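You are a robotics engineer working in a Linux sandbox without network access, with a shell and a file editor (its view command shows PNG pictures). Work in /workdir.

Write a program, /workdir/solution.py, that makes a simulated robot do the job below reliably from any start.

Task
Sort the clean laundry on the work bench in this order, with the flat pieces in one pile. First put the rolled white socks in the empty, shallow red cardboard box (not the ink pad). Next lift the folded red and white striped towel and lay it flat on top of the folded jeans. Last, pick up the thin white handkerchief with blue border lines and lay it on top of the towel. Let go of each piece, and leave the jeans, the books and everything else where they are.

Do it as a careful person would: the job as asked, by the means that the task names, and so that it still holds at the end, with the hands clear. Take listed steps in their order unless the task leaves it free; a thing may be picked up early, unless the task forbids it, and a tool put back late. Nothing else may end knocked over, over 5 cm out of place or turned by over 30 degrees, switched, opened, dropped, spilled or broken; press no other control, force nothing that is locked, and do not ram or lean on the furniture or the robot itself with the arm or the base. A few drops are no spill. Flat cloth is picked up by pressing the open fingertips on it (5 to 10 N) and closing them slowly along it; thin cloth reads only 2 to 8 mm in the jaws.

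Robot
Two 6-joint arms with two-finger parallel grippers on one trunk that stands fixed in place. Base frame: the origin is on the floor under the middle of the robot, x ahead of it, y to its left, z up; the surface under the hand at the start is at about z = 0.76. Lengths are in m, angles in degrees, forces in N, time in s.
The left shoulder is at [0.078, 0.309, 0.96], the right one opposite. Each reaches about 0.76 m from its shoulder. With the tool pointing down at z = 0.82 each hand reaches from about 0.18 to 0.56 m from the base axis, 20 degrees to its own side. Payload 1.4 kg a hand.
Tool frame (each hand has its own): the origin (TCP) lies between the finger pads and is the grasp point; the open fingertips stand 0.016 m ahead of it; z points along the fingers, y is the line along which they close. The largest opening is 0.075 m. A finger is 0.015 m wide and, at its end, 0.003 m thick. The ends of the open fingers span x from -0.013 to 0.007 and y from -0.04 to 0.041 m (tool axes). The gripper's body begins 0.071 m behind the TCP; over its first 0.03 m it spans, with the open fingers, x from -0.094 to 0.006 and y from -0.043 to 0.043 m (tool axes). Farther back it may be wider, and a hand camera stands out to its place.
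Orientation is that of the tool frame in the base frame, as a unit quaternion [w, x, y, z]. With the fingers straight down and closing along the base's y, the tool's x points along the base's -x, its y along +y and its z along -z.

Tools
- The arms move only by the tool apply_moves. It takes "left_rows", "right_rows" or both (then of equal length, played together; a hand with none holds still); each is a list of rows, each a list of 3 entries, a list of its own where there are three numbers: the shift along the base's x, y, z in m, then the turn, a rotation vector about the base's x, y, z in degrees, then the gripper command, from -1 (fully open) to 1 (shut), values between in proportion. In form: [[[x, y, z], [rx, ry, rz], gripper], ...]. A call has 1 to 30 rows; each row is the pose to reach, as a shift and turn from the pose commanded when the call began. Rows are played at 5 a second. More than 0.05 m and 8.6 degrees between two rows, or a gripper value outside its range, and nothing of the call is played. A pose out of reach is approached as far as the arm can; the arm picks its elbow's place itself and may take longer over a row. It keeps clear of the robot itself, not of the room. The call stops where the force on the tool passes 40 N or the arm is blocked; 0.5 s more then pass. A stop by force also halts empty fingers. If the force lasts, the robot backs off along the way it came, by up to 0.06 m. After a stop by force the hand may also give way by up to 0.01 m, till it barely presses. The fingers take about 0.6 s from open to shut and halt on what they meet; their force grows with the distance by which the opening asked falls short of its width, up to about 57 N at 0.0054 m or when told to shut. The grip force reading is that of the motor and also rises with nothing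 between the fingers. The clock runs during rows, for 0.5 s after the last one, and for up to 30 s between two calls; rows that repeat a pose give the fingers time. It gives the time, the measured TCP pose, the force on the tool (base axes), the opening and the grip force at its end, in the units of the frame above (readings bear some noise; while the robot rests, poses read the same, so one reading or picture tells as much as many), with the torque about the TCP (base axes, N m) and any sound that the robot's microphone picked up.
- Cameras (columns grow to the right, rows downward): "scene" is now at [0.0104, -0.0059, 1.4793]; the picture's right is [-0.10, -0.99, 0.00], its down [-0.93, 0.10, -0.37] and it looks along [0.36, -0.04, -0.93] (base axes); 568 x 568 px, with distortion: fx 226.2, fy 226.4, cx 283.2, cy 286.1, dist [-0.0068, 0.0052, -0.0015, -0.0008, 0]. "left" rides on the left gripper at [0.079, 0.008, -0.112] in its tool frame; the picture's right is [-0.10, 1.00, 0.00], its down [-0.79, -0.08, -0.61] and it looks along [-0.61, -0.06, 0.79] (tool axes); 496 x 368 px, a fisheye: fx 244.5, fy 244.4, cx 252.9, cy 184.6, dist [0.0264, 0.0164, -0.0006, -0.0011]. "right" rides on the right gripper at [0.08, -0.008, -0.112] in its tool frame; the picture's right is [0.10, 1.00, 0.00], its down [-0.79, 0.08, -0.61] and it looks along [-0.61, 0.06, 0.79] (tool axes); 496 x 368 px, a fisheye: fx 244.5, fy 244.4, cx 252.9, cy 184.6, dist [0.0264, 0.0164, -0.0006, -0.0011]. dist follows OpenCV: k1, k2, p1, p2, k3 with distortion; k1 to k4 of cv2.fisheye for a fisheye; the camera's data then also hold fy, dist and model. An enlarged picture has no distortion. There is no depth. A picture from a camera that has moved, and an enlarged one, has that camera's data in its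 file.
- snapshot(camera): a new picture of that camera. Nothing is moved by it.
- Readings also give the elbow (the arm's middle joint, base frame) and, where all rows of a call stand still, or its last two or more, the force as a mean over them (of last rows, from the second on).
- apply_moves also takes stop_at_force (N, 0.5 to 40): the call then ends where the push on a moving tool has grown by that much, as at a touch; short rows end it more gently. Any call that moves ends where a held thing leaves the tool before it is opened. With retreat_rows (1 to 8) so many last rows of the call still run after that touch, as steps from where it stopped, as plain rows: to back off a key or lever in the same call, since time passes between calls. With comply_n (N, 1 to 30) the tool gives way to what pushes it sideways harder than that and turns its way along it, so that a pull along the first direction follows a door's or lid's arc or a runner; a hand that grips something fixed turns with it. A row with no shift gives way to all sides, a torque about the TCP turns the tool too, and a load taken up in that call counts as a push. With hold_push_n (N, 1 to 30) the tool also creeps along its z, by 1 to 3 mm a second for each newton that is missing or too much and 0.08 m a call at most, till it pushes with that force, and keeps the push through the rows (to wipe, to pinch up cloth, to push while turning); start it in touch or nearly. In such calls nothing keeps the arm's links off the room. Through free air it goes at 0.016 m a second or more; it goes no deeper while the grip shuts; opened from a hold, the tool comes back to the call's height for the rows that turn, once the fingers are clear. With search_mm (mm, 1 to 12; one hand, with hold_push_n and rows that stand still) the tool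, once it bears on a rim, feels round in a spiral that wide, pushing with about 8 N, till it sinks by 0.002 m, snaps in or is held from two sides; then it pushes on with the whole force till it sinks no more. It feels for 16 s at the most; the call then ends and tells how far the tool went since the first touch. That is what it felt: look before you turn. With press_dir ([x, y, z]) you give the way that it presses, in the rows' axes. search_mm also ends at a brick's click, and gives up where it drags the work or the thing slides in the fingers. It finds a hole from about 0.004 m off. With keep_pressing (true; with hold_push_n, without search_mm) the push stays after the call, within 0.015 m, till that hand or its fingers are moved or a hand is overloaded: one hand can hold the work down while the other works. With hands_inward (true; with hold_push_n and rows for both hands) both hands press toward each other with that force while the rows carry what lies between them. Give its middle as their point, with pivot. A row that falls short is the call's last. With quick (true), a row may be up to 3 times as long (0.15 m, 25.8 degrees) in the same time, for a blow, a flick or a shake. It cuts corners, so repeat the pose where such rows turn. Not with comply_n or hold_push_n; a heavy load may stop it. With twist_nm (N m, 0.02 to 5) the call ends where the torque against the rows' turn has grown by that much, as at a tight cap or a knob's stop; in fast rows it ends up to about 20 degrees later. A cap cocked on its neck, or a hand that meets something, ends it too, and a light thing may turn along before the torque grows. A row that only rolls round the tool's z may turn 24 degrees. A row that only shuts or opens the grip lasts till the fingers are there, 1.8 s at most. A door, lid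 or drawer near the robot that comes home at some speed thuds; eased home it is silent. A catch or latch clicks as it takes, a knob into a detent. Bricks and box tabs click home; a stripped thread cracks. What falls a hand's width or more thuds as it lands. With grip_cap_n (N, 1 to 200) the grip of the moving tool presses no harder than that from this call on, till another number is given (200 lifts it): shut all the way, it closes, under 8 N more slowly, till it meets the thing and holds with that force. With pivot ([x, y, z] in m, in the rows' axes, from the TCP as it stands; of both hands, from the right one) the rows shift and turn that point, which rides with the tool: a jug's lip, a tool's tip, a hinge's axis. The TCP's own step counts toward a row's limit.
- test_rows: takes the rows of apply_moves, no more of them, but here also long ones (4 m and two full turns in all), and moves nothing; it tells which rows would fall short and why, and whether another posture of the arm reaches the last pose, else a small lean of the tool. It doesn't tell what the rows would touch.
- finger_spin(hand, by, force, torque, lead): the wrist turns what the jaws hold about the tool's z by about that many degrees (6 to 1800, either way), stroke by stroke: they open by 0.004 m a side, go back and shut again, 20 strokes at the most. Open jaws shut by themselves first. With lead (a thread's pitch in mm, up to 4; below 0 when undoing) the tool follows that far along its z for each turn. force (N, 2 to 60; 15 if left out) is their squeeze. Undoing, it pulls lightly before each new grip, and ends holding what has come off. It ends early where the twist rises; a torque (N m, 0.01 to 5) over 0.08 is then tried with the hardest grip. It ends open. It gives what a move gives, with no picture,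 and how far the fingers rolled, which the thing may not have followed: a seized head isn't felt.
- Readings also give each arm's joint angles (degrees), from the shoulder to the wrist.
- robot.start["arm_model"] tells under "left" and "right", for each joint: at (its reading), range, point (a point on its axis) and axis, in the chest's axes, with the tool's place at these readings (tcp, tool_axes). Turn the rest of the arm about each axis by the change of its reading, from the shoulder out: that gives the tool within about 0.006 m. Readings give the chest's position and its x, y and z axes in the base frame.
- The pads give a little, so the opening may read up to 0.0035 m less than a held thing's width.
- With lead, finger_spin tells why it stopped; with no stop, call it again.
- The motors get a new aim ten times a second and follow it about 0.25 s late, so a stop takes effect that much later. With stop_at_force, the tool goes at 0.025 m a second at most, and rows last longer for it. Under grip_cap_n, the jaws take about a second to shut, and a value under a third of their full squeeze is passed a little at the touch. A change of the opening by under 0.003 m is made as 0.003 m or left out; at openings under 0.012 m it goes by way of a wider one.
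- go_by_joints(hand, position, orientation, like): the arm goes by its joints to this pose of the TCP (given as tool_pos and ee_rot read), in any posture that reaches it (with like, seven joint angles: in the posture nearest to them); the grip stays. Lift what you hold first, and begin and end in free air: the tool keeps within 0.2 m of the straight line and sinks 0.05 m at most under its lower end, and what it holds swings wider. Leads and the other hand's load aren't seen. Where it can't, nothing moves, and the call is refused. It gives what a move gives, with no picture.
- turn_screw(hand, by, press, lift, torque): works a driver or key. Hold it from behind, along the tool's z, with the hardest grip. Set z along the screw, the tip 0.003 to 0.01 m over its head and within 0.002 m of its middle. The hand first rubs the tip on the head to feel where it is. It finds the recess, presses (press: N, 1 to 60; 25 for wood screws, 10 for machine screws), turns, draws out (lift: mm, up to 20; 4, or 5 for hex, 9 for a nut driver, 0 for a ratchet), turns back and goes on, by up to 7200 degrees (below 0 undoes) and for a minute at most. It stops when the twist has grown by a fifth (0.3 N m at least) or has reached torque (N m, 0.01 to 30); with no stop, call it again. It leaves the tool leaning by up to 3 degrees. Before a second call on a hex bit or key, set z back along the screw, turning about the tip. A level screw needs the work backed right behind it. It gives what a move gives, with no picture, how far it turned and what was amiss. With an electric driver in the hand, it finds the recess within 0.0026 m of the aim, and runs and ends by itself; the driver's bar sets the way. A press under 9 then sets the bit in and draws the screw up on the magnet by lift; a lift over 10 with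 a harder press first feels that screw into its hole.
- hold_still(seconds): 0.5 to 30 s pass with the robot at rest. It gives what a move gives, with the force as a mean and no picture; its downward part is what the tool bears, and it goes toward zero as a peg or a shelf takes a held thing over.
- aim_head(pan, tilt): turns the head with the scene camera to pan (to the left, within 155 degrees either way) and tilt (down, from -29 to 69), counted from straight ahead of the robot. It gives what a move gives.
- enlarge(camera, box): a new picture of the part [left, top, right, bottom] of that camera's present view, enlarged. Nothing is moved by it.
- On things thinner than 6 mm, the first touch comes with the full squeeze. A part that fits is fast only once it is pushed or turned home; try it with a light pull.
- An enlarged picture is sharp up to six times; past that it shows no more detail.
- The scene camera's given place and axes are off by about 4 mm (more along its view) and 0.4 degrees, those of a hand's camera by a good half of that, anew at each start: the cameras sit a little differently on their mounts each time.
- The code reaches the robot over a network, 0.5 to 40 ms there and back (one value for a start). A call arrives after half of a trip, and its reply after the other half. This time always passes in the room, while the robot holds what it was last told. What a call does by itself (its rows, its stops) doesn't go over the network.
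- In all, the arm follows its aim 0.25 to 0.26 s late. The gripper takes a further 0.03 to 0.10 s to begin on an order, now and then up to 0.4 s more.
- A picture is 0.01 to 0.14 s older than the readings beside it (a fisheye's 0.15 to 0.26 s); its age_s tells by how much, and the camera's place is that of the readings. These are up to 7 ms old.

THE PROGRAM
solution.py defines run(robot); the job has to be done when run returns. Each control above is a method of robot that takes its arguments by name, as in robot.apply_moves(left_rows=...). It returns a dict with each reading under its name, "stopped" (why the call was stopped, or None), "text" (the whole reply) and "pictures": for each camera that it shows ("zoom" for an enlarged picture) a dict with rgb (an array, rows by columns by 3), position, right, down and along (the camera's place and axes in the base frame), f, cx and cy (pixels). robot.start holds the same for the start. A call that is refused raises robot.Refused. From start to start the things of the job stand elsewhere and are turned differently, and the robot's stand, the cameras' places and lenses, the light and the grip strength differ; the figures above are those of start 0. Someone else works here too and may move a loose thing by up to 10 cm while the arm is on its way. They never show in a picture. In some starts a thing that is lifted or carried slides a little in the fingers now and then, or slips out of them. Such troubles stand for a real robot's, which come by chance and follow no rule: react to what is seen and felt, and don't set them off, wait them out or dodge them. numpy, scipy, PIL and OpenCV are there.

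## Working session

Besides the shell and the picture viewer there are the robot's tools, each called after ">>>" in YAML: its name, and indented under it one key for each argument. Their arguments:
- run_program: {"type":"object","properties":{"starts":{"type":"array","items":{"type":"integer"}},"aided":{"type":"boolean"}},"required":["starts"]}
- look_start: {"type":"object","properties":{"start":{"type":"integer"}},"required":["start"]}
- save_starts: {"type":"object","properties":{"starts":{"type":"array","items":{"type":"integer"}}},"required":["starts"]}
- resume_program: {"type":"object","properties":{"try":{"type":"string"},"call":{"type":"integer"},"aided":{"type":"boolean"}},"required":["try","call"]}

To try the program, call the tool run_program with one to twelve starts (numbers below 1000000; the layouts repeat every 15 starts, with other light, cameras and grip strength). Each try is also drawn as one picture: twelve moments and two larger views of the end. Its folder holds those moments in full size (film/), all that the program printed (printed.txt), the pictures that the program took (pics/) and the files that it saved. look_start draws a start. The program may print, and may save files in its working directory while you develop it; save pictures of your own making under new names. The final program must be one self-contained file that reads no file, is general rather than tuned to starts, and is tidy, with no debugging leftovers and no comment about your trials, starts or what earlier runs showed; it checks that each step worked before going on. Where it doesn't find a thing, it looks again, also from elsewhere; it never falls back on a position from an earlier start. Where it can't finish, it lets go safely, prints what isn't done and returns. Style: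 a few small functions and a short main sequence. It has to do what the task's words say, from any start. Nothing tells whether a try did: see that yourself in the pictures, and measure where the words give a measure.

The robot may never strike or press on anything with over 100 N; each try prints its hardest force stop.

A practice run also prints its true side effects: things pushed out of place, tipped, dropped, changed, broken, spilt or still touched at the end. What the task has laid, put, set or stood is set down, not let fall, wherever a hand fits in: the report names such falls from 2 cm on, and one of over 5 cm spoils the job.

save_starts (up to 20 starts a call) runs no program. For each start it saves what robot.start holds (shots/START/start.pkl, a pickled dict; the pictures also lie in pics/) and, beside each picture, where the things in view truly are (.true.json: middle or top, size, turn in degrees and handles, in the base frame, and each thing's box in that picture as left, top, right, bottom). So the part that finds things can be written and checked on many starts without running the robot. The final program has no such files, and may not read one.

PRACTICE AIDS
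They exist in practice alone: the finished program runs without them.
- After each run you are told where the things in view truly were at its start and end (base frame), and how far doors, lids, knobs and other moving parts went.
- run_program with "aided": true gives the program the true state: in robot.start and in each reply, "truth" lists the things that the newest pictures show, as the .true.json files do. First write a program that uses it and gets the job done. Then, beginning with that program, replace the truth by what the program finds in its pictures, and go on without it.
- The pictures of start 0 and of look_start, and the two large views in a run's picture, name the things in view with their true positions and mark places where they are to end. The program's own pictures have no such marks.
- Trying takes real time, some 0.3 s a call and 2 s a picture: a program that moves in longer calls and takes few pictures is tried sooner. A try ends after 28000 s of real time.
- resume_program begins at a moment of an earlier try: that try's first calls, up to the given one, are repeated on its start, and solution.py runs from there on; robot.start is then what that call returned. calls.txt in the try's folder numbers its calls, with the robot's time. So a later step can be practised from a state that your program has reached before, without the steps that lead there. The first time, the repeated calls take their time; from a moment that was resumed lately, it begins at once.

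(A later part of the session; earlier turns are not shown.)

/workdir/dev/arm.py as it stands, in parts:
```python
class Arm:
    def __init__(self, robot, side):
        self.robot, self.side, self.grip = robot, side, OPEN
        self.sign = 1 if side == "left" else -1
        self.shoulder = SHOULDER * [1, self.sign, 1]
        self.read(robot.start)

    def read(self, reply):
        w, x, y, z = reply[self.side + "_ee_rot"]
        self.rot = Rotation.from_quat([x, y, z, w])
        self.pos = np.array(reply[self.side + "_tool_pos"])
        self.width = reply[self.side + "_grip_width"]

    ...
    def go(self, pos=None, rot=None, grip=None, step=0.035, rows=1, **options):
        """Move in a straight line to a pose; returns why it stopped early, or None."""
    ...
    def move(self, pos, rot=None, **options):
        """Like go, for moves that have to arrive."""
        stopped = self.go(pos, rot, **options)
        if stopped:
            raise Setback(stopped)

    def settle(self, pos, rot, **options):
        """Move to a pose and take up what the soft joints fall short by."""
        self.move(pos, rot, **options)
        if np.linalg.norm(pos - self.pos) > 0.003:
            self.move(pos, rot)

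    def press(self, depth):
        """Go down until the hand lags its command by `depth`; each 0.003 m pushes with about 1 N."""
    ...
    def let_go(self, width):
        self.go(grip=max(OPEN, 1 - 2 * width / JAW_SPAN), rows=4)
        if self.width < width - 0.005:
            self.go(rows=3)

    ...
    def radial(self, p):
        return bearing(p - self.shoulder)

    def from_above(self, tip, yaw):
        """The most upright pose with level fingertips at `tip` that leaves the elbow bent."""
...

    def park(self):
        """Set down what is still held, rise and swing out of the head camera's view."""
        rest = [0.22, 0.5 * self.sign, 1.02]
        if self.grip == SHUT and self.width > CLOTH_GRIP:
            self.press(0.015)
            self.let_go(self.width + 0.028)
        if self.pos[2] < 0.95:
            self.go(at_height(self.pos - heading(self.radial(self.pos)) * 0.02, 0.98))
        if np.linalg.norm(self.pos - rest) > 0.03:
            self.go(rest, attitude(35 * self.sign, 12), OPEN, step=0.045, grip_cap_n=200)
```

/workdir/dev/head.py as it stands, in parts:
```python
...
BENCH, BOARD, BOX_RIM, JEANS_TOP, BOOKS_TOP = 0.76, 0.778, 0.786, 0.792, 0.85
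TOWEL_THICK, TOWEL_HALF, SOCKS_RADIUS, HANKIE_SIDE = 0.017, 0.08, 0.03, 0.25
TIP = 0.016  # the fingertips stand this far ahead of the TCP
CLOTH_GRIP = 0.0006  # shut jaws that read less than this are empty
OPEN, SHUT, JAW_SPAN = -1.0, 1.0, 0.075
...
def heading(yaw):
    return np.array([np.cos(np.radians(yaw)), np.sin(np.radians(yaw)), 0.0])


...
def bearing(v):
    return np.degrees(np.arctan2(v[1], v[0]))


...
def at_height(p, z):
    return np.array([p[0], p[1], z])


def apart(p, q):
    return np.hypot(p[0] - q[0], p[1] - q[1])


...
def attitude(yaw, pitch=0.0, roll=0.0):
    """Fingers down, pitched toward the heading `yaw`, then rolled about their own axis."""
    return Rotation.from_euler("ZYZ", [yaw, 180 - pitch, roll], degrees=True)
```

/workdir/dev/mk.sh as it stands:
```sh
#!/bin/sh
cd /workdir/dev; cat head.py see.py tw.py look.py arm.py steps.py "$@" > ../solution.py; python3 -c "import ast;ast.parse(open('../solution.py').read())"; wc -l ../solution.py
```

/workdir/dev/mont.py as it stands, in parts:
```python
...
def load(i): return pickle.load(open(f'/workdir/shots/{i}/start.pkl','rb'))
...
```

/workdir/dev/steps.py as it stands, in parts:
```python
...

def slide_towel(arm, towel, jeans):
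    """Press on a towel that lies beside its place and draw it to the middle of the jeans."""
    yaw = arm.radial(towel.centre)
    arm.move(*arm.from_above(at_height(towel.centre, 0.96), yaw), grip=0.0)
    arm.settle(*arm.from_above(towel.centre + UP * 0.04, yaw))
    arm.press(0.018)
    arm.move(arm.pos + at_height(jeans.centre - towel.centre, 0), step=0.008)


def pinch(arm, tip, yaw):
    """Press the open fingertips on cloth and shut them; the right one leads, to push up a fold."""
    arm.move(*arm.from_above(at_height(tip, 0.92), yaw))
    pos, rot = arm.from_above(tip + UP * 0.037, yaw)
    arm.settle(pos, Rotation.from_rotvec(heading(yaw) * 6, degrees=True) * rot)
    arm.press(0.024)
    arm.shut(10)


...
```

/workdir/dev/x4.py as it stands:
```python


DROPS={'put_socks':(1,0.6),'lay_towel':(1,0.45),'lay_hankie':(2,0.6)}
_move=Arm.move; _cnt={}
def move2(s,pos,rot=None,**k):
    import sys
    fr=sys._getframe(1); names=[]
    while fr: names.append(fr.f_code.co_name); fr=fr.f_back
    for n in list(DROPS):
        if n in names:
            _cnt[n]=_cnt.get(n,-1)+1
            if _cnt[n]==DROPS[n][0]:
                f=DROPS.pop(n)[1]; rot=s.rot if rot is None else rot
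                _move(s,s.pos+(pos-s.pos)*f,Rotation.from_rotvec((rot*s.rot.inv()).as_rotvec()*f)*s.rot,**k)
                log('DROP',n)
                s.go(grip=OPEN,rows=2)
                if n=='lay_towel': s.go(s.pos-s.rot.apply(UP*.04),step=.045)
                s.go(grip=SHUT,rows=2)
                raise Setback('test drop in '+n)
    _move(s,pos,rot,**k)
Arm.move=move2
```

```bash
cd /workdir/runs; ls 025_start87 025_start87/film 025_start90; sed -n '/DROP lay_towel/,$p' 025_start87/log.txt | cut -c1-220 | head -50; echo; sed -n '/DROP lay_towel/,$p' 025_start90/log.txt | cut -c1-220 | head -70
```

```text
025_start87:
01_zoom_socks.pkl
01_zoom_socks.png
02_zoom_socks.pkl
02_zoom_socks.png
03_left_socks.pkl
03_left_socks.png
04_left_socks.pkl
04_left_socks.png
05_zoom_socks.pkl
05_zoom_socks.png
06_zoom_socks.pkl
06_zoom_socks.png
07_left_socks.pkl
07_left_socks.png
08_left_socks.pkl
08_left_socks.png
09_zoom_socks.pkl
09_zoom_socks.png
10_zoom_socks.pkl
10_zoom_socks.png
11_zoom_socks.pkl
11_zoom_socks.png
12_zoom_socks.pkl
12_zoom_socks.png
13_zoom_towel.pkl
13_zoom_towel.png
14_zoom_towel.pkl
14_zoom_towel.png
15_left_towel.pkl
15_left_towel.png
16_zoom_towel.pkl
16_zoom_towel.png
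17_zoom_towel.pkl
17_zoom_towel.png
18_zoom_towel.pkl
18_zoom_towel.png
19_zoom_towel.pkl
19_zoom_towel.png
20_zoom_towel.pkl
20_zoom_towel.png
21_zoom_towel.pkl
21_zoom_towel.png
22_zoom_towel.pkl
22_zoom_towel.png
23_zoom_towel.pkl
23_zoom_towel.png
24_zoom_towel.pkl
24_zoom_towel.png
25_zoom_towel.pkl
25_zoom_towel.png
26_zoom_towel.pkl
26_zoom_towel.png
27_zoom_towel.pkl
27_zoom_towel.png
28_zoom_towel.pkl
28_zoom_towel.png
29_zoom_towel.pkl
29_zoom_towel.png
30_zoom_towel.pkl
30_zoom_towel.png
31_zoom_towel.pkl
31_zoom_towel.png
32_zoom_towel.pkl
32_zoom_towel.png
33_zoom_towel.pkl
33_zoom_towel.png
34_zoom_towel.pkl
34_zoom_towel.png
35_zoom_towel.pkl
35_zoom_towel.png
36_zoom_towel.pkl
36_zoom_towel.png
37_zoom_towel.pkl
37_zoom_towel.png
38_zoom_towel.pkl
38_zoom_towel.png
39_zoom_towel.pkl
39_zoom_towel.png
40_zoom_towel.pkl
40_zoom_towel.png
41_zoom_towel.pkl
41_zoom_towel.png
42_zoom_towel.pkl
42_zoom_towel.png
43_zoom_towel.pkl
43_zoom_towel.png
44_zoom_towel.pkl
44_zoom_towel.png
45_zoom_towel.pkl
45_zoom_towel.png
46_zoom_towel.pkl
46_zoom_towel.png
47_zoom_towel.pkl
47_zoom_towel.png
48_zoom_towel.pkl
48_zoom_towel.png
49_zoom_towel.pkl
49_zoom_towel.png
50_zoom_towel.pkl
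50_zoom_towel.png
51_zoom_towel.pkl
51_zoom_towel.png
calls.txt
film
film.png
log.txt
pics
printed.txt
solution.py

025_start87/film:
00_0s.png
01_11s.png
02_16s.png
03_30s.png
04_43s.png
05_58s.png
06_63s.png
07_73s.png
08_85s.png
09_96s.png
10_102s.png
11_109s.png

025_start90:
01_zoom_socks.pkl
01_zoom_socks.png
02_zoom_socks.pkl
02_zoom_socks.png
03_left_socks.pkl
03_left_socks.png
04_left_socks.pkl
04_left_socks.png
05_zoom_socks.pkl
05_zoom_socks.png
06_zoom_socks.pkl
06_zoom_socks.png
07_left_socks.pkl
07_left_socks.png
08_left_socks.pkl
08_left_socks.png
09_zoom_socks.pkl
09_zoom_socks.png
10_zoom_socks.pkl
10_zoom_socks.png
11_zoom_socks.pkl
11_zoom_socks.png
12_zoom_socks.pkl
12_zoom_socks.png
13_zoom_towel.pkl
13_zoom_towel.png
14_zoom_towel.pkl
14_zoom_towel.png
15_right_towel.pkl
15_right_towel.png
16_zoom_towel.pkl
16_zoom_towel.png
17_zoom_towel.pkl
17_zoom_towel.png
18_zoom_towel.pkl
18_zoom_towel.png
19_zoom_towel.pkl
19_zoom_towel.png
20_zoom_towel.pkl
20_zoom_towel.png
21_zoom_towel.pkl
21_zoom_towel.png
22_zoom_towel.pkl
22_zoom_towel.png
23_zoom_towel.pkl
23_zoom_towel.png
24_zoom_towel.pkl
24_zoom_towel.png
25_zoom_towel.pkl
25_zoom_towel.png
26_zoom_towel.pkl
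26_zoom_towel.png
27_zoom_towel.pkl
27_zoom_towel.png
calls.txt
film
film.png
log.txt
pics
printed.txt
solution.py
DROP lay_towel
t=72.7 l n=2 d=[0. 0. 0.] g=-1.0 -> [ 0.317 -0.152  0.908] F[2.4, -2.1, -3.4] w=0.0749 q[59, 27, 0, 131, -49, 71, -95]
t=73.5 l n=1 d=[-0.008  0.037  0.013] g=-1.0 -> [ 0.311 -0.117  0.926] F[0.7, -3.1, 0.5] w=0.0749 q[56, 19, 0, 139, -49, 69, -96]
t=74.8 l n=2 d=[0. 0. 0.] g=1.0 -> [ 0.311 -0.117  0.926] F[1.1, -3.1, -0.8] w=0.0 q[57, 19, 0, 139, -49, 69, -96]
t=75.7 l n=2 d=[-0.01   0.017  0.054] g=1.0 -> [ 0.301 -0.1    0.983] F[1.3, -3.7, -1.7] w=0.0 q[56, 5, 0, 140, -36, 69, -96]
t=76.9 l n=25 d=[-0.081  0.6    0.037] g=-1.0 -> [ 0.295 -0.043  0.989] F[1.4, -3.5, -1.1] w=0.0079 q[45, -5, 0, 145, -21, 50, -117] 
    ! left hand out of reach, approached as far as the arm can: row 3 (row 3: joint 6 at its end (1 is at the shoulder); short by 0.016 m and 4.0 degrees)
   pic 16_zoom_towel
      TRUE 16_zoom_towel folded tea towel [0.4, -0.177, 0.833] -98.0 25 
   pic 17_zoom_towel
    find_towel (array([ 0.384, -0.172,  0.858]), 174, 0.18, 0.148)
    find_jeans None
   pic 18_zoom_towel
   pic 19_zoom_towel
    find_towel (array([ 0.383, -0.171,  0.858]), 173, 0.183, 0.149)
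    find_jeans None
   pic 20_zoom_towel
   pic 21_zoom_towel
    find_towel (array([ 0.383, -0.172,  0.858]), 174, 0.183, 0.147)
    find_jeans None
t=82.7 l n=22 d=[-0.075  0.543  0.031] g=-1.0 -> [ 0.293 -0.042  0.989] F[1.4, -2.7, -1.7] w=0.0749 q[45, -6, 0, 145, -21, 50, -117] 
    ! left hand out of reach, approached as far as the arm can: row 1 (row 1: joint 6 at its end (1 is at the shoulder); short by 0.024 m and 7.0 degrees)
   pic 22_zoom_towel
   pic 23_zoom_towel
    find_towel (array([ 0.383, -0.172,  0.858]), 174, 0.181, 0.148)
    find_jeans None
   pic 24_zoom_towel
   pic 25_zoom_towel
    find_towel (array([ 0.383, -0.171,  0.858]), 174, 0.182, 0.15)
    find_jeans None
   pic 26_zoom_towel
   pic 27_zoom_towel
    find_towel (array([ 0.384, -0.172,  0.858]), 174, 0.181, 0.147)
    find_jeans None
t=88.2 l n=22 d=[-0.073  0.542  0.031] g=-1.0 -> [ 0.292 -0.041  0.988] F[2.2, -2.6, -1.0] w=0.0749 q[45, -6, 0, 146, -21, 50, -117] 
    ! left hand out of reach, approached as far as the arm can: row 1 (row 1: joint 6 at its end (1 is at the shoulder); short by 0.024 m and 7.0 degrees)
   pic 28_zoom_towel
   pic 29_zoom_towel
    find_towel (array([ 0.383, -0.172,  0.858]), 173, 0.182, 0.148)
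    find_jeans None
   pic 30_zoom_towel
   pic 31_zoom_towel
    find_towel (array([ 0.383, -0.171,  0.858]), 172, 0.185, 0.148)
    find_jeans None
   pic 32_zoom_towel
   pic 33_zoom_towel
    find_towel (array([ 0.383, -0.172,  0.858]), 174, 0.183, 0.147)
    find_jeans None
t=93.7 l n=22 d=[-0.072  0.541  0.032] g=-1.0 -> [ 0.291 -0.04   0.988] F[1.4, -2.6, 0.3] w=0.0749 q[45, -6, 0, 146, -21, 50, -117] 
    ! left hand out of reach, approached as far as the arm can: row 1 (row 1: joint 6 at its end (1 is at the shoulder); short by 0.024 m and 7.0 degrees)

DROP lay_towel
t=73.8 r n=2 d=[0. 0. 0.] g=-1.0 -> [ 0.343 -0.348  0.918] F[1.4, -3.0, -2.1] w=0.075 q[-44, 2, 0, 154, -19, 23, 44]
t=74.7 r n=1 d=[-0.033 -0.019  0.012] g=-1.0 -> [ 0.309 -0.363  0.926] F[1.3, 3.1, -0.5] w=0.075 q[-53, 0, 0, 148, 10, 19, 21]
t=76.0 r n=2 d=[0. 0. 0.] g=1.0 -> [ 0.309 -0.363  0.926] F[0.4, -0.3, -1.6] w=0.0 q[-53, 0, 0, 148, 11, 18, 21]
t=77.0 r n=2 d=[-0.019  0.005  0.054] g=1.0 -> [ 0.29  -0.359  0.98 ] F[0.6, -3.5, -2.7] w=0.0 q[-57, -10, 0, 141, 39, 18, 10]
t=79.7 r n=11 d=[-0.07  -0.141  0.04 ] g=-1.0 -> [ 0.221 -0.501  1.023] F[-1.2, -0.8, -0.7] w=0.075 q[-51, -3, 0, 97, 74, 85, -16]
   pic 16_zoom_towel
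      TRUE 16_zoom_towel folded tea towel [0.414, -0.334, 0.844] -79.0 33 
   pic 17_zoom_towel
    find_towel (array([ 0.404, -0.33 ,  0.858]), 112, 0.199, 0.154)
    find_jeans (array([ 0.437, -0.177,  0.792]), 2, 0.339, 0.257)
t=83.2 r n=8 d=[ 0.181  0.171 -0.047] g=0.0 -> [ 0.401 -0.332  0.978] F[-8.2, -0.5, -3.2] w=0.038 q[-5, 15, 0, 86, 67, 89, 0]
t=84.1 r n=2 d=[ 0.001  0.002 -0.063] g=0.0 -> [ 0.405 -0.33   0.918] F[0.7, -1.2, 2.1] w=0.038 q[-5, 17, 0, 98, 54, 90, 0]
t=84.8 r n=1 d=[-0.003  0.001 -0.004] g=0.0 -> [ 0.402 -0.329  0.913] F[-2.6, -0.1, 1.3] w=0.038 q[-4, 17, 0, 98, 53, 89, 0]
t=86.2 r n=4 d=[ 0.     0.    -0.018] g=0.0 -> [ 0.401 -0.329  0.896] F[-0.8, -1.0, 2.4] w=0.038 q[-4, 18, 0, 101, 50, 90, 0]
t=87.3 r n=3 d=[ 0.     0.    -0.017] g=0.0 -> [ 0.402 -0.328  0.881] F[2.1, -1.0, 2.6] w=0.038 q[-4, 19, 0, 103, 47, 90, 0]
t=88.4 r n=3 d=[ 0.     0.    -0.015] g=0.0 -> [ 0.402 -0.329  0.877] F[0.1, -0.7, 10.3] w=0.038 q[-4, 19, 0, 104, 45, 90, 0]
t=89.1 r n=1 d=[ 0.     0.    -0.005] g=0.0 -> [ 0.402 -0.329  0.876] F[0.9, 0.0, 11.4] w=0.038 q[-4, 19, 0, 105, 45, 90, 0]
t=93.7 r n=20 d=[0.033 0.153 0.   ] g=0.0 -> [ 0.432 -0.175  0.857] F[-4.2, -3.2, -1.2] w=0.038 q[17, 31, 0, 92, 47, 93, 22]
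t=95.0 r n=4 d=[-0.019 -0.006  0.123] g=0.0 -> [ 0.413 -0.182  0.972] F[-3.1, -2.6, -3.3] w=0.038 q[17, 24, 0, 75, 72, 93, 22]
t=97.3 r n=9 d=[-0.193 -0.318  0.048] g=-1.0 -> [ 0.221 -0.498  1.026] F[0.7, 1.4, -0.1] w=0.075 q[-50, -5, 0, 98, 74, 87, -15]
   pic 18_zoom_towel
      TRUE 18_zoom_towel folded tea towel [0.418, -0.311, 0.834] -89.0 28 
   pic 19_zoom_towel
    find_towel (array([ 0.404, -0.303,  0.858]), 2, 0.179, 0.164)
    find_jeans (array([ 0.437, -0.177,  0.792]), 2, 0.339, 0.257)
t=100.7 r n=8 d=[ 0.18   0.196 -0.05 ] g=0.0 -> [ 0.401 -0.303  0.977] F[1.1, -1.2, -0.1] w=0.037 q[0, 15, 0, 87, 67, 89, 0]
t=101.7 r n=2 d=[ 0.001  0.    -0.063] g=0.0 -> [ 0.404 -0.303  0.919] F[-0.7, -1.7, 2.3] w=0.037 q[0, 16, 0, 98, 54, 89, 0]
t=102.4 r n=1 d=[-0.003 -0.    -0.004] g=0.0 -> [ 0.399 -0.304  0.912] F[-4.9, -1.4, 0.3] w=0.037 q[0, 16, 0, 99, 53, 90, 0]
t=103.7 r n=4 d=[ 0.     0.    -0.018] g=0.0 -> [ 0.401 -0.304  0.896] F[0.6, -1.0, 1.5] w=0.037 q[0, 17, 0, 102, 50, 90, 0]
t=104.8 r n=3 d=[ 0.     0.    -0.016] g=0.0 -> [ 0.401 -0.304  0.88 ] F[-0.5, -1.0, 1.6] w=0.037 q[0, 19, 0, 104, 46, 90, 0]
t=106.0 r n=3 d=[ 0.     0.    -0.017] g=0.0 -> [ 0.402 -0.304  0.867] F[0.9, -0.8, 3.2] w=0.037 q[0, 19, 0, 106, 43, 90, 0]
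t=107.1 r n=3 d=[ 0.     0.    -0.013] g=0.0 -> [ 0.402 -0.305  0.864] F[-0.6, -0.9, 10.3] w=0.037 q[0, 20, 0, 107, 42, 90, 0]
t=107.8 r n=1 d=[ 0.     0.    -0.004] g=0.0 -> [ 0.402 -0.304  0.863] F[-0.6, -0.2, 12.0] w=0.0368 q[0, 20, 0, 107, 42, 90, 0]
t=111.7 r n=17 d=[0.033 0.126 0.   ] g=0.0 -> [ 0.433 -0.179  0.845] F[-5.4, -1.5, 1.0] w=0.037 q[17, 32, 0, 93, 45, 93, 17]
t=113.1 r n=4 d=[-0.019 -0.006  0.135] g=0.0 -> [ 0.413 -0.184  0.971] F[0.1, 0.1, -2.5] w=0.037 q[17, 24, 0, 76, 72, 93, 17]
t=115.4 r n=9 d=[-0.193 -0.316  0.049] g=-1.0 -> [ 0.22  -0.5    1.025] F[-3.0, 4.6, -4.6] w=0.075 q[-50, -5, 0, 98, 74, 86, -15]
   pic 20_zoom_towel
      TRUE 20_zoom_towel folded tea towel [0.421, -0.298, 0.831] -89.0 25 
   pic 21_zoom_towel
    find_towel (array([ 0.404, -0.287,  0.858]), 1, 0.176, 0.162)
    find_jeans (array([ 0.437, -0.177,  0.792]), 2, 0.338, 0.257)
t=119.0 r n=9 d=[ 0.182  0.212 -0.05 ] g=0.0 -> [ 0.401 -0.288  0.978] F[-7.4, 0.0, -2.3] w=0.0375 q[1, 15, 0, 86, 67, 89, 0]
t=119.9 r n=2 d=[ 0.     0.001 -0.063] g=0.0 -> [ 0.403 -0.288  0.918] F[2.8, -1.6, 3.0] w=0.0375 q[2, 16, 0, 98, 54, 89, 0]
t=120.6 r n=1 d=[-0.002  0.    -0.004] g=0.0 -> [ 0.4   -0.287  0.913] F[-2.1, -1.2, 0.5] w=0.0375 q[2, 16, 0, 99, 53, 90, 0]
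t=122.0 r n=4 d=[ 0.     0.    -0.018] g=0.0 -> [ 0.401 -0.287  0.896] F[-1.8, -0.5, 1.3] w=0.0375 q[2, 17, 0, 102, 50, 90, 0]
t=123.1 r n=3 d=[ 0.     0.    -0.017] g=0.0 -> [ 0.401 -0.287  0.88 ] F[0.8, -1.5, 1.6] w=0.0375 q[2, 19, 0, 104, 46, 90, 0]
t=124.2 r n=3 d=[ 0.     0.    -0.017] g=0.0 -> [ 0.402 -0.287  0.863] F[-0.3, -0.7, 1.8] w=0.0375 q[2, 20, 0, 106, 43, 90, 0]
t=125.3 r n=3 d=[ 0.     0.    -0.017] g=0.0 -> [ 0.403 -0.288  0.858] F[0.7, -0.8, 8.3] w=0.0375 q[2, 20, 0, 107, 41, 90, 0]
t=126.1 r n=1 d=[ 0.     0.    -0.005] g=0.0 -> [ 0.403 -0.288  0.857] F[-1.1, -0.8, 11.7] w=0.0375 q[2, 20, 0, 107, 41, 90, 0]
t=129.6 r n=15 d=[0.033 0.11  0.   ] g=0.0 -> [ 0.433 -0.178  0.838] F[-4.4, -1.5, 0.0] w=0.0375 q[17, 32, 0, 94, 43, 93, 15]
t=131.1 r n=5 d=[-0.019 -0.006  0.142] g=0.0 -> [ 0.414 -0.185  0.971] F[0.6, -0.9, -2.2] w=0.0375 q[17, 24, 0, 75, 71, 93, 15]
t=133.4 r n=9 d=[-0.194 -0.315  0.049] g=-1.0 -> [ 0.219 -0.497  1.025] F[-2.0, 3.0, -3.9] w=0.0745 q[-50, -5, 0, 98, 74, 86, -15]
   pic 22_zoom_towel
   pic 23_zoom_towel
    find_towel (array([ 0.404, -0.288,  0.858]), 98, 0.177, 0.161)
    find_jeans (array([ 0.437, -0.177,  0.792]), 2, 0.338, 0.257)
t=137.1 r n=9 d=[ 0.182  0.209 -0.05 ] g=0.0 -> [ 0.401 -0.29   0.979] F[-6.7, -0.4, -4.6] w=0.037 q[1, 15, 0, 86, 68, 89, 0]
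t=138.0 r n=2 d=[ 0.001  0.001 -0.065] g=0.0 -> [ 0.406 -0.289  0.918] F[-1.4, -1.4, 1.2] w=0.037 q[1, 17, 0, 97, 54, 89, 0]
t=138.7 r n=1 d=[-0.004  0.    -0.004] g=0.0 -> [ 0.4   -0.289  0.909] F[3.2, -0.6, 1.1] w=0.037 q[1, 17, 0, 99, 53, 90, 0]
t=140.1 r n=4 d=[ 0.     0.    -0.018] g=0.0 -> [ 0.401 -0.287  0.897] F[0.0, -0.8, 2.3] w=0.037 q[2, 17, 0, 102, 49, 90, 0]
t=141.2 r n=3 d=[ 0.     0.    -0.013] g=0.0 -> [ 0.401 -0.288  0.883] F[-2.2, -0.5, 1.4] w=0.037 q[2, 18, 0, 104, 46, 90, 0]
t=142.3 r n=3 d=[ 0.     0.    -0.014] g=0.0 -> [ 0.401 -0.287  0.87 ] F[-0.2, -0.5, 2.8] w=0.037 q[2, 19, 0, 106, 44, 90, 0]
t=143.4 r n=3 d=[ 0.     0.    -0.013] g=0.0 -> [ 0.402 -0.288  0.861] F[3.9, -0.6, 5.0] w=0.037 q[2, 20, 0, 107, 41, 90, 0]
t=144.4 r n=2 d=[ 0.     0.    -0.009] g=0.0 -> [ 0.402 -0.288  0.859] F[0.3, -0.6, 8.0] w=0.037 q[2, 20, 0, 108, 41, 90, 0]
t=147.9 r n=15 d=[0.032 0.111 0.   ] g=0.0 -> [ 0.432 -0.177  0.845] F[-4.9, -3.3, 1.3] w=0.037 q[17, 32, 0, 93, 44, 92, 15]
t=149.2 r n=4 d=[-0.019 -0.006  0.135] g=0.0 -> [ 0.411 -0.184  0.972] F[-0.3, -0.7, -2.7] w=0.037 q[17, 23, 0, 76, 71, 92, 15]
t=151.5 r n=9 d=[-0.191 -0.316  0.048] g=-1.0 -> [ 0.22  -0.497  1.026] F[-2.0, 3.1, -4.3] w=0.075 q[-50, -5, 0, 98, 74, 86, -15]
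   pic 24_zoom_towel
   pic 25_zoom_towel
```

View /workdir/runs/025_start90/film.png

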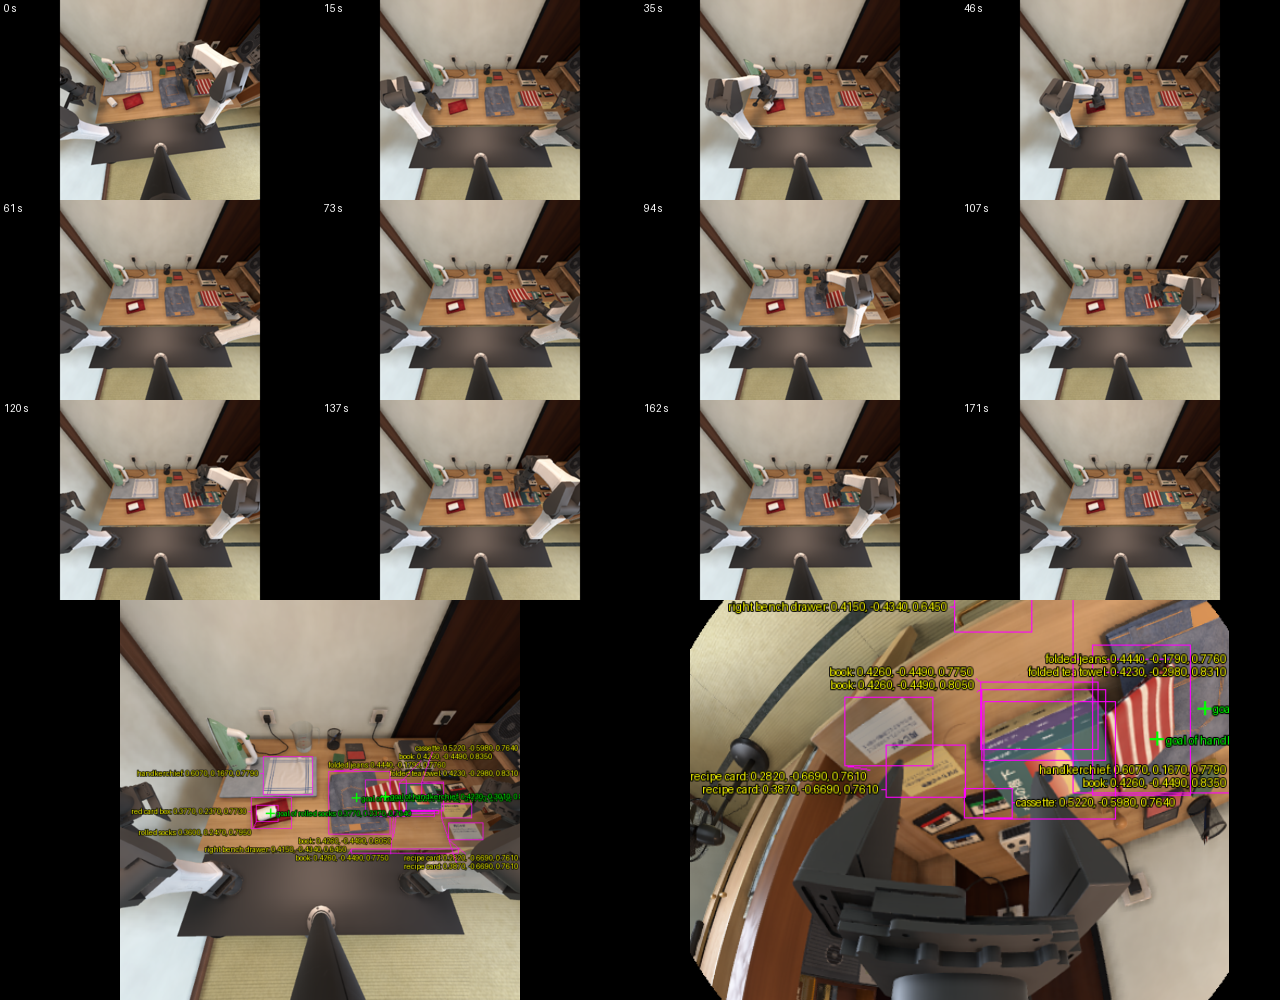

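View /workdir/runs/025_start90/21_zoom_towel.png

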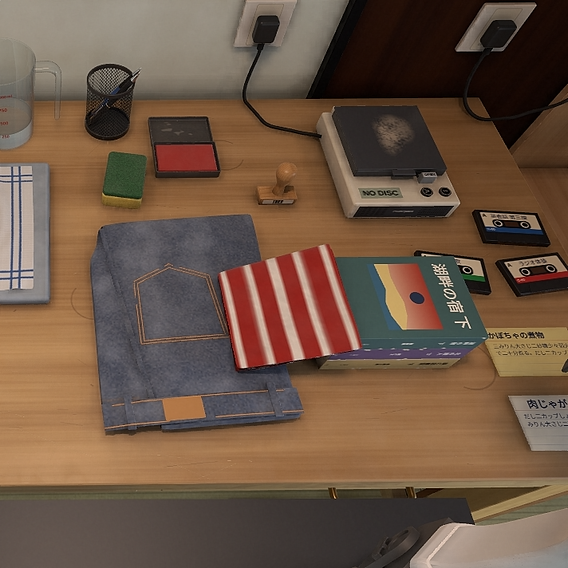

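```bash
cd /workdir/runs; for s in 87 90 101; do echo == $s; grep -n -A3 'DROP lay_towel' 025_start$s/log.txt | cut -c1-120; grep -E ' 7[0-9]\.[0-9]| 8[0-9]\.[0-9]' 025_start$s/calls.txt | cut -c1-110 | head -14; done
cd /workdir; python3 - <<'E'
import json,glob,numpy as np
for s in range(15):
    f=glob.glob(f'shots/{s}/pics/*scene*.true.json')
    if not f: continue
    d=json.load(open(f[0])); d=d if isinstance(d,list) else d.get('things',d)
    g=lambda n:[t for t in d if t['name']==n]
    try:
        print(s,[ (n,g(n)[0].get('centre'),g(n)[0].get('size'),g(n)[0].get('yaw')) for n in('folded jeans','book','folded tea towel') if g(n)])
    except Exception as e: print(s,e)
E
```

```text
== 87
79:DROP lay_towel
80-t=72.7 l n=2 d=[0. 0. 0.] g=-1.0 -> [ 0.317 -0.152  0.908] F[2.4, -2.1, -3.4] w=0.0749 q[59, 27, 0, 131, -49, 71, -95
81-t=73.5 l n=1 d=[-0.008  0.037  0.013] g=-1.0 -> [ 0.311 -0.117  0.926] F[0.7, -3.1, 0.5] w=0.0749 q[56, 19, 0, 139, -
82-t=74.8 l n=2 d=[0. 0. 0.] g=1.0 -> [ 0.311 -0.117  0.926] F[1.1, -3.1, -0.8] w=0.0 q[57, 19, 0, 139, -49, 69, -96]
59 71.4 s apply_moves
60 72.7 s apply_moves
61 73.5 s apply_moves
62 74.8 s apply_moves
63 75.7 s apply_moves
64 76.9 s apply_moves
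65 77.9 s aim_head
66 77.9 s enlarge
67 78.0 s enlarge
68 79.5 s aim_head
69 79.5 s enlarge
70 79.5 s enlarge
71 81.1 s aim_head
72 81.2 s enlarge
== 90
87:DROP lay_towel
88-t=73.8 r n=2 d=[0. 0. 0.] g=-1.0 -> [ 0.343 -0.348  0.918] F[1.4, -3.0, -2.1] w=0.075 q[-44, 2, 0, 154, -19, 23, 44]
89-t=74.7 r n=1 d=[-0.033 -0.019  0.012] g=-1.0 -> [ 0.309 -0.363  0.926] F[1.3, 3.1, -0.5] w=0.075 q[-53, 0, 0, 148, 10
90-t=76.0 r n=2 d=[0. 0. 0.] g=1.0 -> [ 0.309 -0.363  0.926] F[0.4, -0.3, -1.6] w=0.0 q[-53, 0, 0, 148, 11, 18, 21]
61 70.9 s apply_moves
62 70.9 s test_rows
63 70.9 s test_rows
64 72.5 s apply_moves
65 73.8 s apply_moves
66 74.7 s apply_moves
67 76.0 s apply_moves
68 77.0 s apply_moves
69 79.7 s apply_moves
70 80.8 s aim_head
71 80.8 s enlarge
72 80.8 s enlarge
73 83.2 s apply_moves
74 84.1 s apply_moves
== 101
92:DROP lay_towel
93-t=79.2 l n=2 d=[0. 0. 0.] g=-1.0 -> [ 0.373 -0.259  0.932] F[1.3, -2.9, -1.7] w=0.075 q[58, 43, 0, 95, -28, 66, -97]
94-t=79.9 l n=1 d=[-0.004  0.038  0.012] g=-1.0 -> [ 0.371 -0.218  0.936] F[3.6, -7.1, -4.1] w=0.075 q[55, 35, 0, 105, -
95-t=81.6 l n=2 d=[0. 0. 0.] g=1.0 -> [ 0.369 -0.218  0.937] F[2.5, -4.4, -1.3] w=0.0 q[56, 35, 0, 105, -29, 64, -97]
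61 71.1 s apply_moves
62 71.8 s apply_moves
63 74.5 s apply_moves
64 76.0 s apply_moves
65 76.0 s test_rows
66 76.1 s test_rows
67 77.8 s apply_moves
68 79.2 s apply_moves
69 79.9 s apply_moves
70 81.6 s apply_moves
71 82.6 s apply_moves
72 83.7 s apply_moves
73 84.7 s aim_head
74 84.8 s enlarge
0 [('folded jeans', [0.444, -0.179, 0.776], [0.281, 0.341, 0.031], 95.0), ('book', [0.426, -0.449, 0.835], [0.182, 0.128, 0.03], -90.0), ('folded tea towel', [0.416, -0.457, 0.858], [0.158, 0.164, 0.017], -90.0)]
1 [('folded jeans', [0.47, 0.002, 0.776], [0.281, 0.341, 0.031], -87.0), ('book', [0.458, -0.299, 0.835], [0.182, 0.128, 0.03], -87.0), ('folded tea towel', [0.449, -0.309, 0.858], [0.158, 0.164, 0.017], -87.0)]
2 [('folded jeans', [0.533, -0.17, 0.776], [0.281, 0.341, 0.031], -96.0), ('book', [0.505, -0.459, 0.835], [0.182, 0.128, 0.03], -91.0), ('folded tea towel', [0.494, -0.467, 0.858], [0.158, 0.164, 0.017], -91.0)]
3 [('folded jeans', [0.36, -0.016, 0.776], [0.281, 0.341, 0.031], -84.0), ('book', [0.412, -0.277, 0.835], [0.182, 0.128, 0.03], -89.0), ('folded tea towel', [0.402, -0.286, 0.858], [0.158, 0.164, 0.017], -89.0)]
4 [('folded jeans', [0.432, -0.086, 0.776], [0.281, 0.341, 0.031], -95.0), ('book', [0.377, -0.382, 0.835], [0.182, 0.128, 0.03], -95.0), ('folded tea towel', [0.366, -0.39, 0.858], [0.158, 0.164, 0.017], -95.0)]
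5 [('folded jeans', [0.398, -0.029, 0.776], [0.281, 0.341, 0.031], -88.0), ('book', [0.434, -0.29, 0.835], [0.182, 0.128, 0.03], -86.0), ('folded tea towel', [0.424, -0.3, 0.858], [0.158, 0.164, 0.017], -86.0)]
6 [('folded jeans', [0.375, -0.136, 0.776], [0.281, 0.341, 0.031], -96.0), ('book', [0.424, -0.393, 0.835], [0.182, 0.128, 0.03], -92.0), ('folded tea towel', [0.414, -0.401, 0.858], [0.158, 0.164, 0.017], -92.0)]
7 [('folded jeans', [0.447, -0.058, 0.776], [0.281, 0.341, 0.031], -87.0), ('book', [0.447, -0.327, 0.835], [0.182, 0.128, 0.03], -88.0), ('folded tea towel', [0.438, -0.336, 0.858], [0.158, 0.164, 0.017], -88.0)]
8 [('folded jeans', [0.416, -0.101, 0.776], [0.281, 0.341, 0.031], 86.0), ('book', [0.396, -0.382, 0.835], [0.182, 0.128, 0.03], -90.0), ('folded tea towel', [0.386, -0.39, 0.858], [0.158, 0.164, 0.017], -90.0)]
9 [('folded jeans', [0.461, -0.216, 0.776], [0.281, 0.341, 0.031], -96.0), ('book', [0.401, -0.511, 0.835], [0.182, 0.128, 0.03], -96.0), ('folded tea towel', [0.39, -0.519, 0.858], [0.158, 0.164, 0.017], -96.0)]
10 [('folded jeans', [0.457, -0.002, 0.776], [0.281, 0.341, 0.031], 90.0), ('book', [0.444, -0.3, 0.835], [0.182, 0.128, 0.03], -89.0), ('folded tea towel', [0.435, -0.309, 0.858], [0.158, 0.164, 0.017], -89.0)]
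11 [('folded jeans', [0.481, -0.125, 0.776], [0.281, 0.341, 0.031], -95.0), ('book', [0.424, -0.421, 0.835], [0.182, 0.128, 0.03], -95.0), ('folded tea towel', [0.413, -0.429, 0.858], [0.158, 0.164, 0.017], -95.0)]
12 [('folded jeans', [0.416, -0.024, 0.776], [0.281, 0.341, 0.031], -89.0), ('book', [0.389, -0.324, 0.835], [0.182, 0.128, 0.03], -89.0), ('folded tea towel', [0.38, -0.333, 0.858], [0.158, 0.164, 0.017], -89.0)]
13 [('folded jeans', [0.399, -0.102, 0.776], [0.281, 0.341, 0.031], -92.0), ('book', [0.373, -0.395, 0.835], [0.182, 0.128, 0.03], -95.0), ('folded tea towel', [0.362, -0.402, 0.858], [0.158, 0.164, 0.017], -95.0)]
14 [('folded jeans', [0.379, -0.117, 0.776], [0.281, 0.341, 0.031], -91.0), ('book', [0.433, -0.393, 0.835], [0.182, 0.128, 0.03], -92.0), ('folded tea towel', [0.422, -0.402, 0.858], [0.158, 0.164, 0.017], -92.0)]
```

```bash
cd /workdir/dev; cp steps.py steps_025.bak; cp arm.py arm_025.bak; python3 - <<'E'
s=open('steps.py').read()
a=s.index('def slide_towel'); b=s.index('def pinch')
s=s[:a]+'''def push_towel(arm, towel, jeans):
    """Nudge a towel that lies beside its place by its rear edge, feeling down for what it lies on."""
    yaw, way = arm.radial(towel.centre), heading(bearing(jeans.centre - towel.centre))
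    start = towel.centre - way * (TOWEL_HALF + 0.03)
    arm.settle(*arm.from_above(at_height(start, 0.93), yaw), grip=SHUT)
    for _ in range(round((apart(start, jeans.centre) - TOWEL_HALF) / 0.012)):
        arm.press(0.012)
        arm.move(at_height(arm.pos, max(arm.pos[2], JEANS_TOP + TIP) + 0.016))
        arm.move(arm.pos + way * 0.012, step=0.006)


'''+s[b:]
s=s.replace('slide_towel','push_towel')
open('steps.py','w').write(s)
s=open('arm.py').read()
a=s.index('    def park')
s=s[:a]+'''    def park(self):
        """Set down what is still held, rise and swing out of the head camera's view."""
        rest, rot = [0.22, 0.5 * self.sign, 1.02], attitude(35 * self.sign, 12)
        if self.grip == SHUT and self.width > CLOTH_GRIP:
            self.press(0.015)
            self.let_go(self.width + 0.028)
        if self.pos[2] < 0.95:
            self.go(at_height(self.pos - heading(self.radial(self.pos)) * 0.02, 0.98))
        if np.linalg.norm(self.pos - rest) > 0.03:
            self.go(rest, rot, OPEN, step=0.045, grip_cap_n=200)
        if np.linalg.norm(self.pos - rest) > 0.1:  # a joint's limit bars the straight way
            self.read(self.robot.go_by_joints(hand=self.side, position=rest, like=self.posture,
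                                              orientation=np.roll(rot.as_quat(), 1).tolist()))
'''
s=s.replace('''        self.read(robot.start)
''','''        self.posture = robot.start[side + "_joint angles"]
        self.read(robot.start)
''',1)
open('arm.py','w').write(s)
open('x5.py','w').write('''

_init=Arm.__init__
def init2(s,robot,side):
    _init(s,robot,side); s.posture=[-27.1, 5.1, 0.0, 98.5, 76.0, 90.7, -26.8] if side=='left' else [14.2, 10.6, 0.0, 91.5, 77.7, 89.5, 14.3]
Arm.__init__=init2
''')
s=open('x4.py').read()
open('x6.py','w').write(s.replace("{'put_socks':(1,0.6),'lay_towel':(1,0.45),'lay_hankie':(2,0.6)}","{'lay_hankie':(2,0.6)}"))
E
sh mk.sh x5.py x6.py spy.py
```

```text
598 ../solution.py
```

>>> resume_program:
  try: "025_start87"
  call: 62
  aided: true

```text
start 87: the program ran to its end; ended at 522 s after 472 calls; force stops 0; side effects: none; picture: runs/026_start87/film.png
truly, at the start (base frame, m): rolled socks middle [0.333, 0.416, 0.79], turned 129.0 degrees; red box top [0.29, 0.216, 0.764], turned -77.0 degrees; folded tea towel middle [0.38, -0.333, 0.858], turned -89.0 degrees; folded jeans middle [0.416, -0.024, 0.776], turned -89.0 degrees; handkerchief middle [0.568, 0.292, 0.779], its own corners [[0.441, 0.415, 0.779], [0.447, 0.167, 0.78], [0.695, 0.175, 0.779], [0.69, 0.416, 0.781]], 100% lying open; red card box middle [0.29, 0.216, 0.773], turned -77.0 degrees; book middle [0.39, -0.324, 0.835], turned -89.0 degrees; book middle [0.39, -0.324, 0.805], turned -89.0 degrees; book middle [0.39, -0.324, 0.775], turned -89.0 degrees; left bench drawer middle [0.371, 0.301, 0.645], slid to 0.0 (shut 0.0, open 0.32); table ironing board middle [0.566, 0.393, 0.769], turned -89.0 degrees; right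 bench drawer middle [0.379, -0.309, 0.645], slid to 0.0 (shut 0.0, open 0.32); sponge middle [0.666, 0.019, 0.776]; iron heat dial middle [0.639, 0.53, 0.909], turned to 0.0 degrees (shut 0.0, open 270.0)
truly, at the end (base frame, m): rolled socks middle [0.283, 0.218, 0.794], turned -172.0 degrees; red box top [0.291, 0.215, 0.764], turned -77.0 degrees; folded tea towel middle [0.412, -0.157, 0.799], turned -90.0 degrees; folded jeans middle [0.416, -0.023, 0.776], turned -89.0 degrees; handkerchief middle [0.568, 0.292, 0.779], its own corners [[0.441, 0.415, 0.779], [0.447, 0.167, 0.78], [0.695, 0.175, 0.779], [0.69, 0.416, 0.781]], 100% lying open; recipe card middle [0.247, -0.546, 0.761], turned -89.0 degrees; book middle [0.387, -0.337, 0.835], turned -88.0 degrees; recipe card middle [0.352, -0.545, 0.761], turned -89.0 degrees; book middle [0.39, -0.327, 0.805], turned -90.0 degrees; book middle [0.39, -0.326, 0.775], turned -90.0 degrees; cassette middle [0.486, -0.473, 0.764], turned -99.0 degrees; red card box middle [0.291, 0.215, 0.773], turned -77.0 degrees; cassette middle [0.483, -0.603, 0.764], turned -81.0 degrees; iron heat dial middle [0.639, 0.53, 0.909], turned to 0.0 degrees (shut 0.0, open 270.0); table ironing board middle [0.566, 0.393, 0.769], turned -89.0 degrees; iron middle [0.639, 0.533, 0.921], turned -98.0 degrees
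truly, parts that move: left bench drawer slides from 0 (shut) to 320 (open) mm: 0 at the start, 0 to 0 on the way, 0 at the end; right bench drawer slides from 0 (shut) to 320 (open) mm: 0 at the start, 0 to 0 on the way, 0 at the end; iron heat dial turns from 0 (shut) to 270 (open) degrees: 0 at the start, 0 to 0 on the way, 0 at the end; disc player play key slides from 0 (shut) to 2 (open) mm: -0 at the start, -0 to -0 on the way, -0 at the end; disc player open catch slides from 0 (shut) to 6 (open) mm: -0 at the start, -0 to -0 on the way, -0 at the end; disc player skip key slides from 0 (shut) to 2 (open) mm: -0 at the start, -0 to -0 on the way, -0 at the end
Not done: towel onto the jeans, handkerchief onto the towel
```

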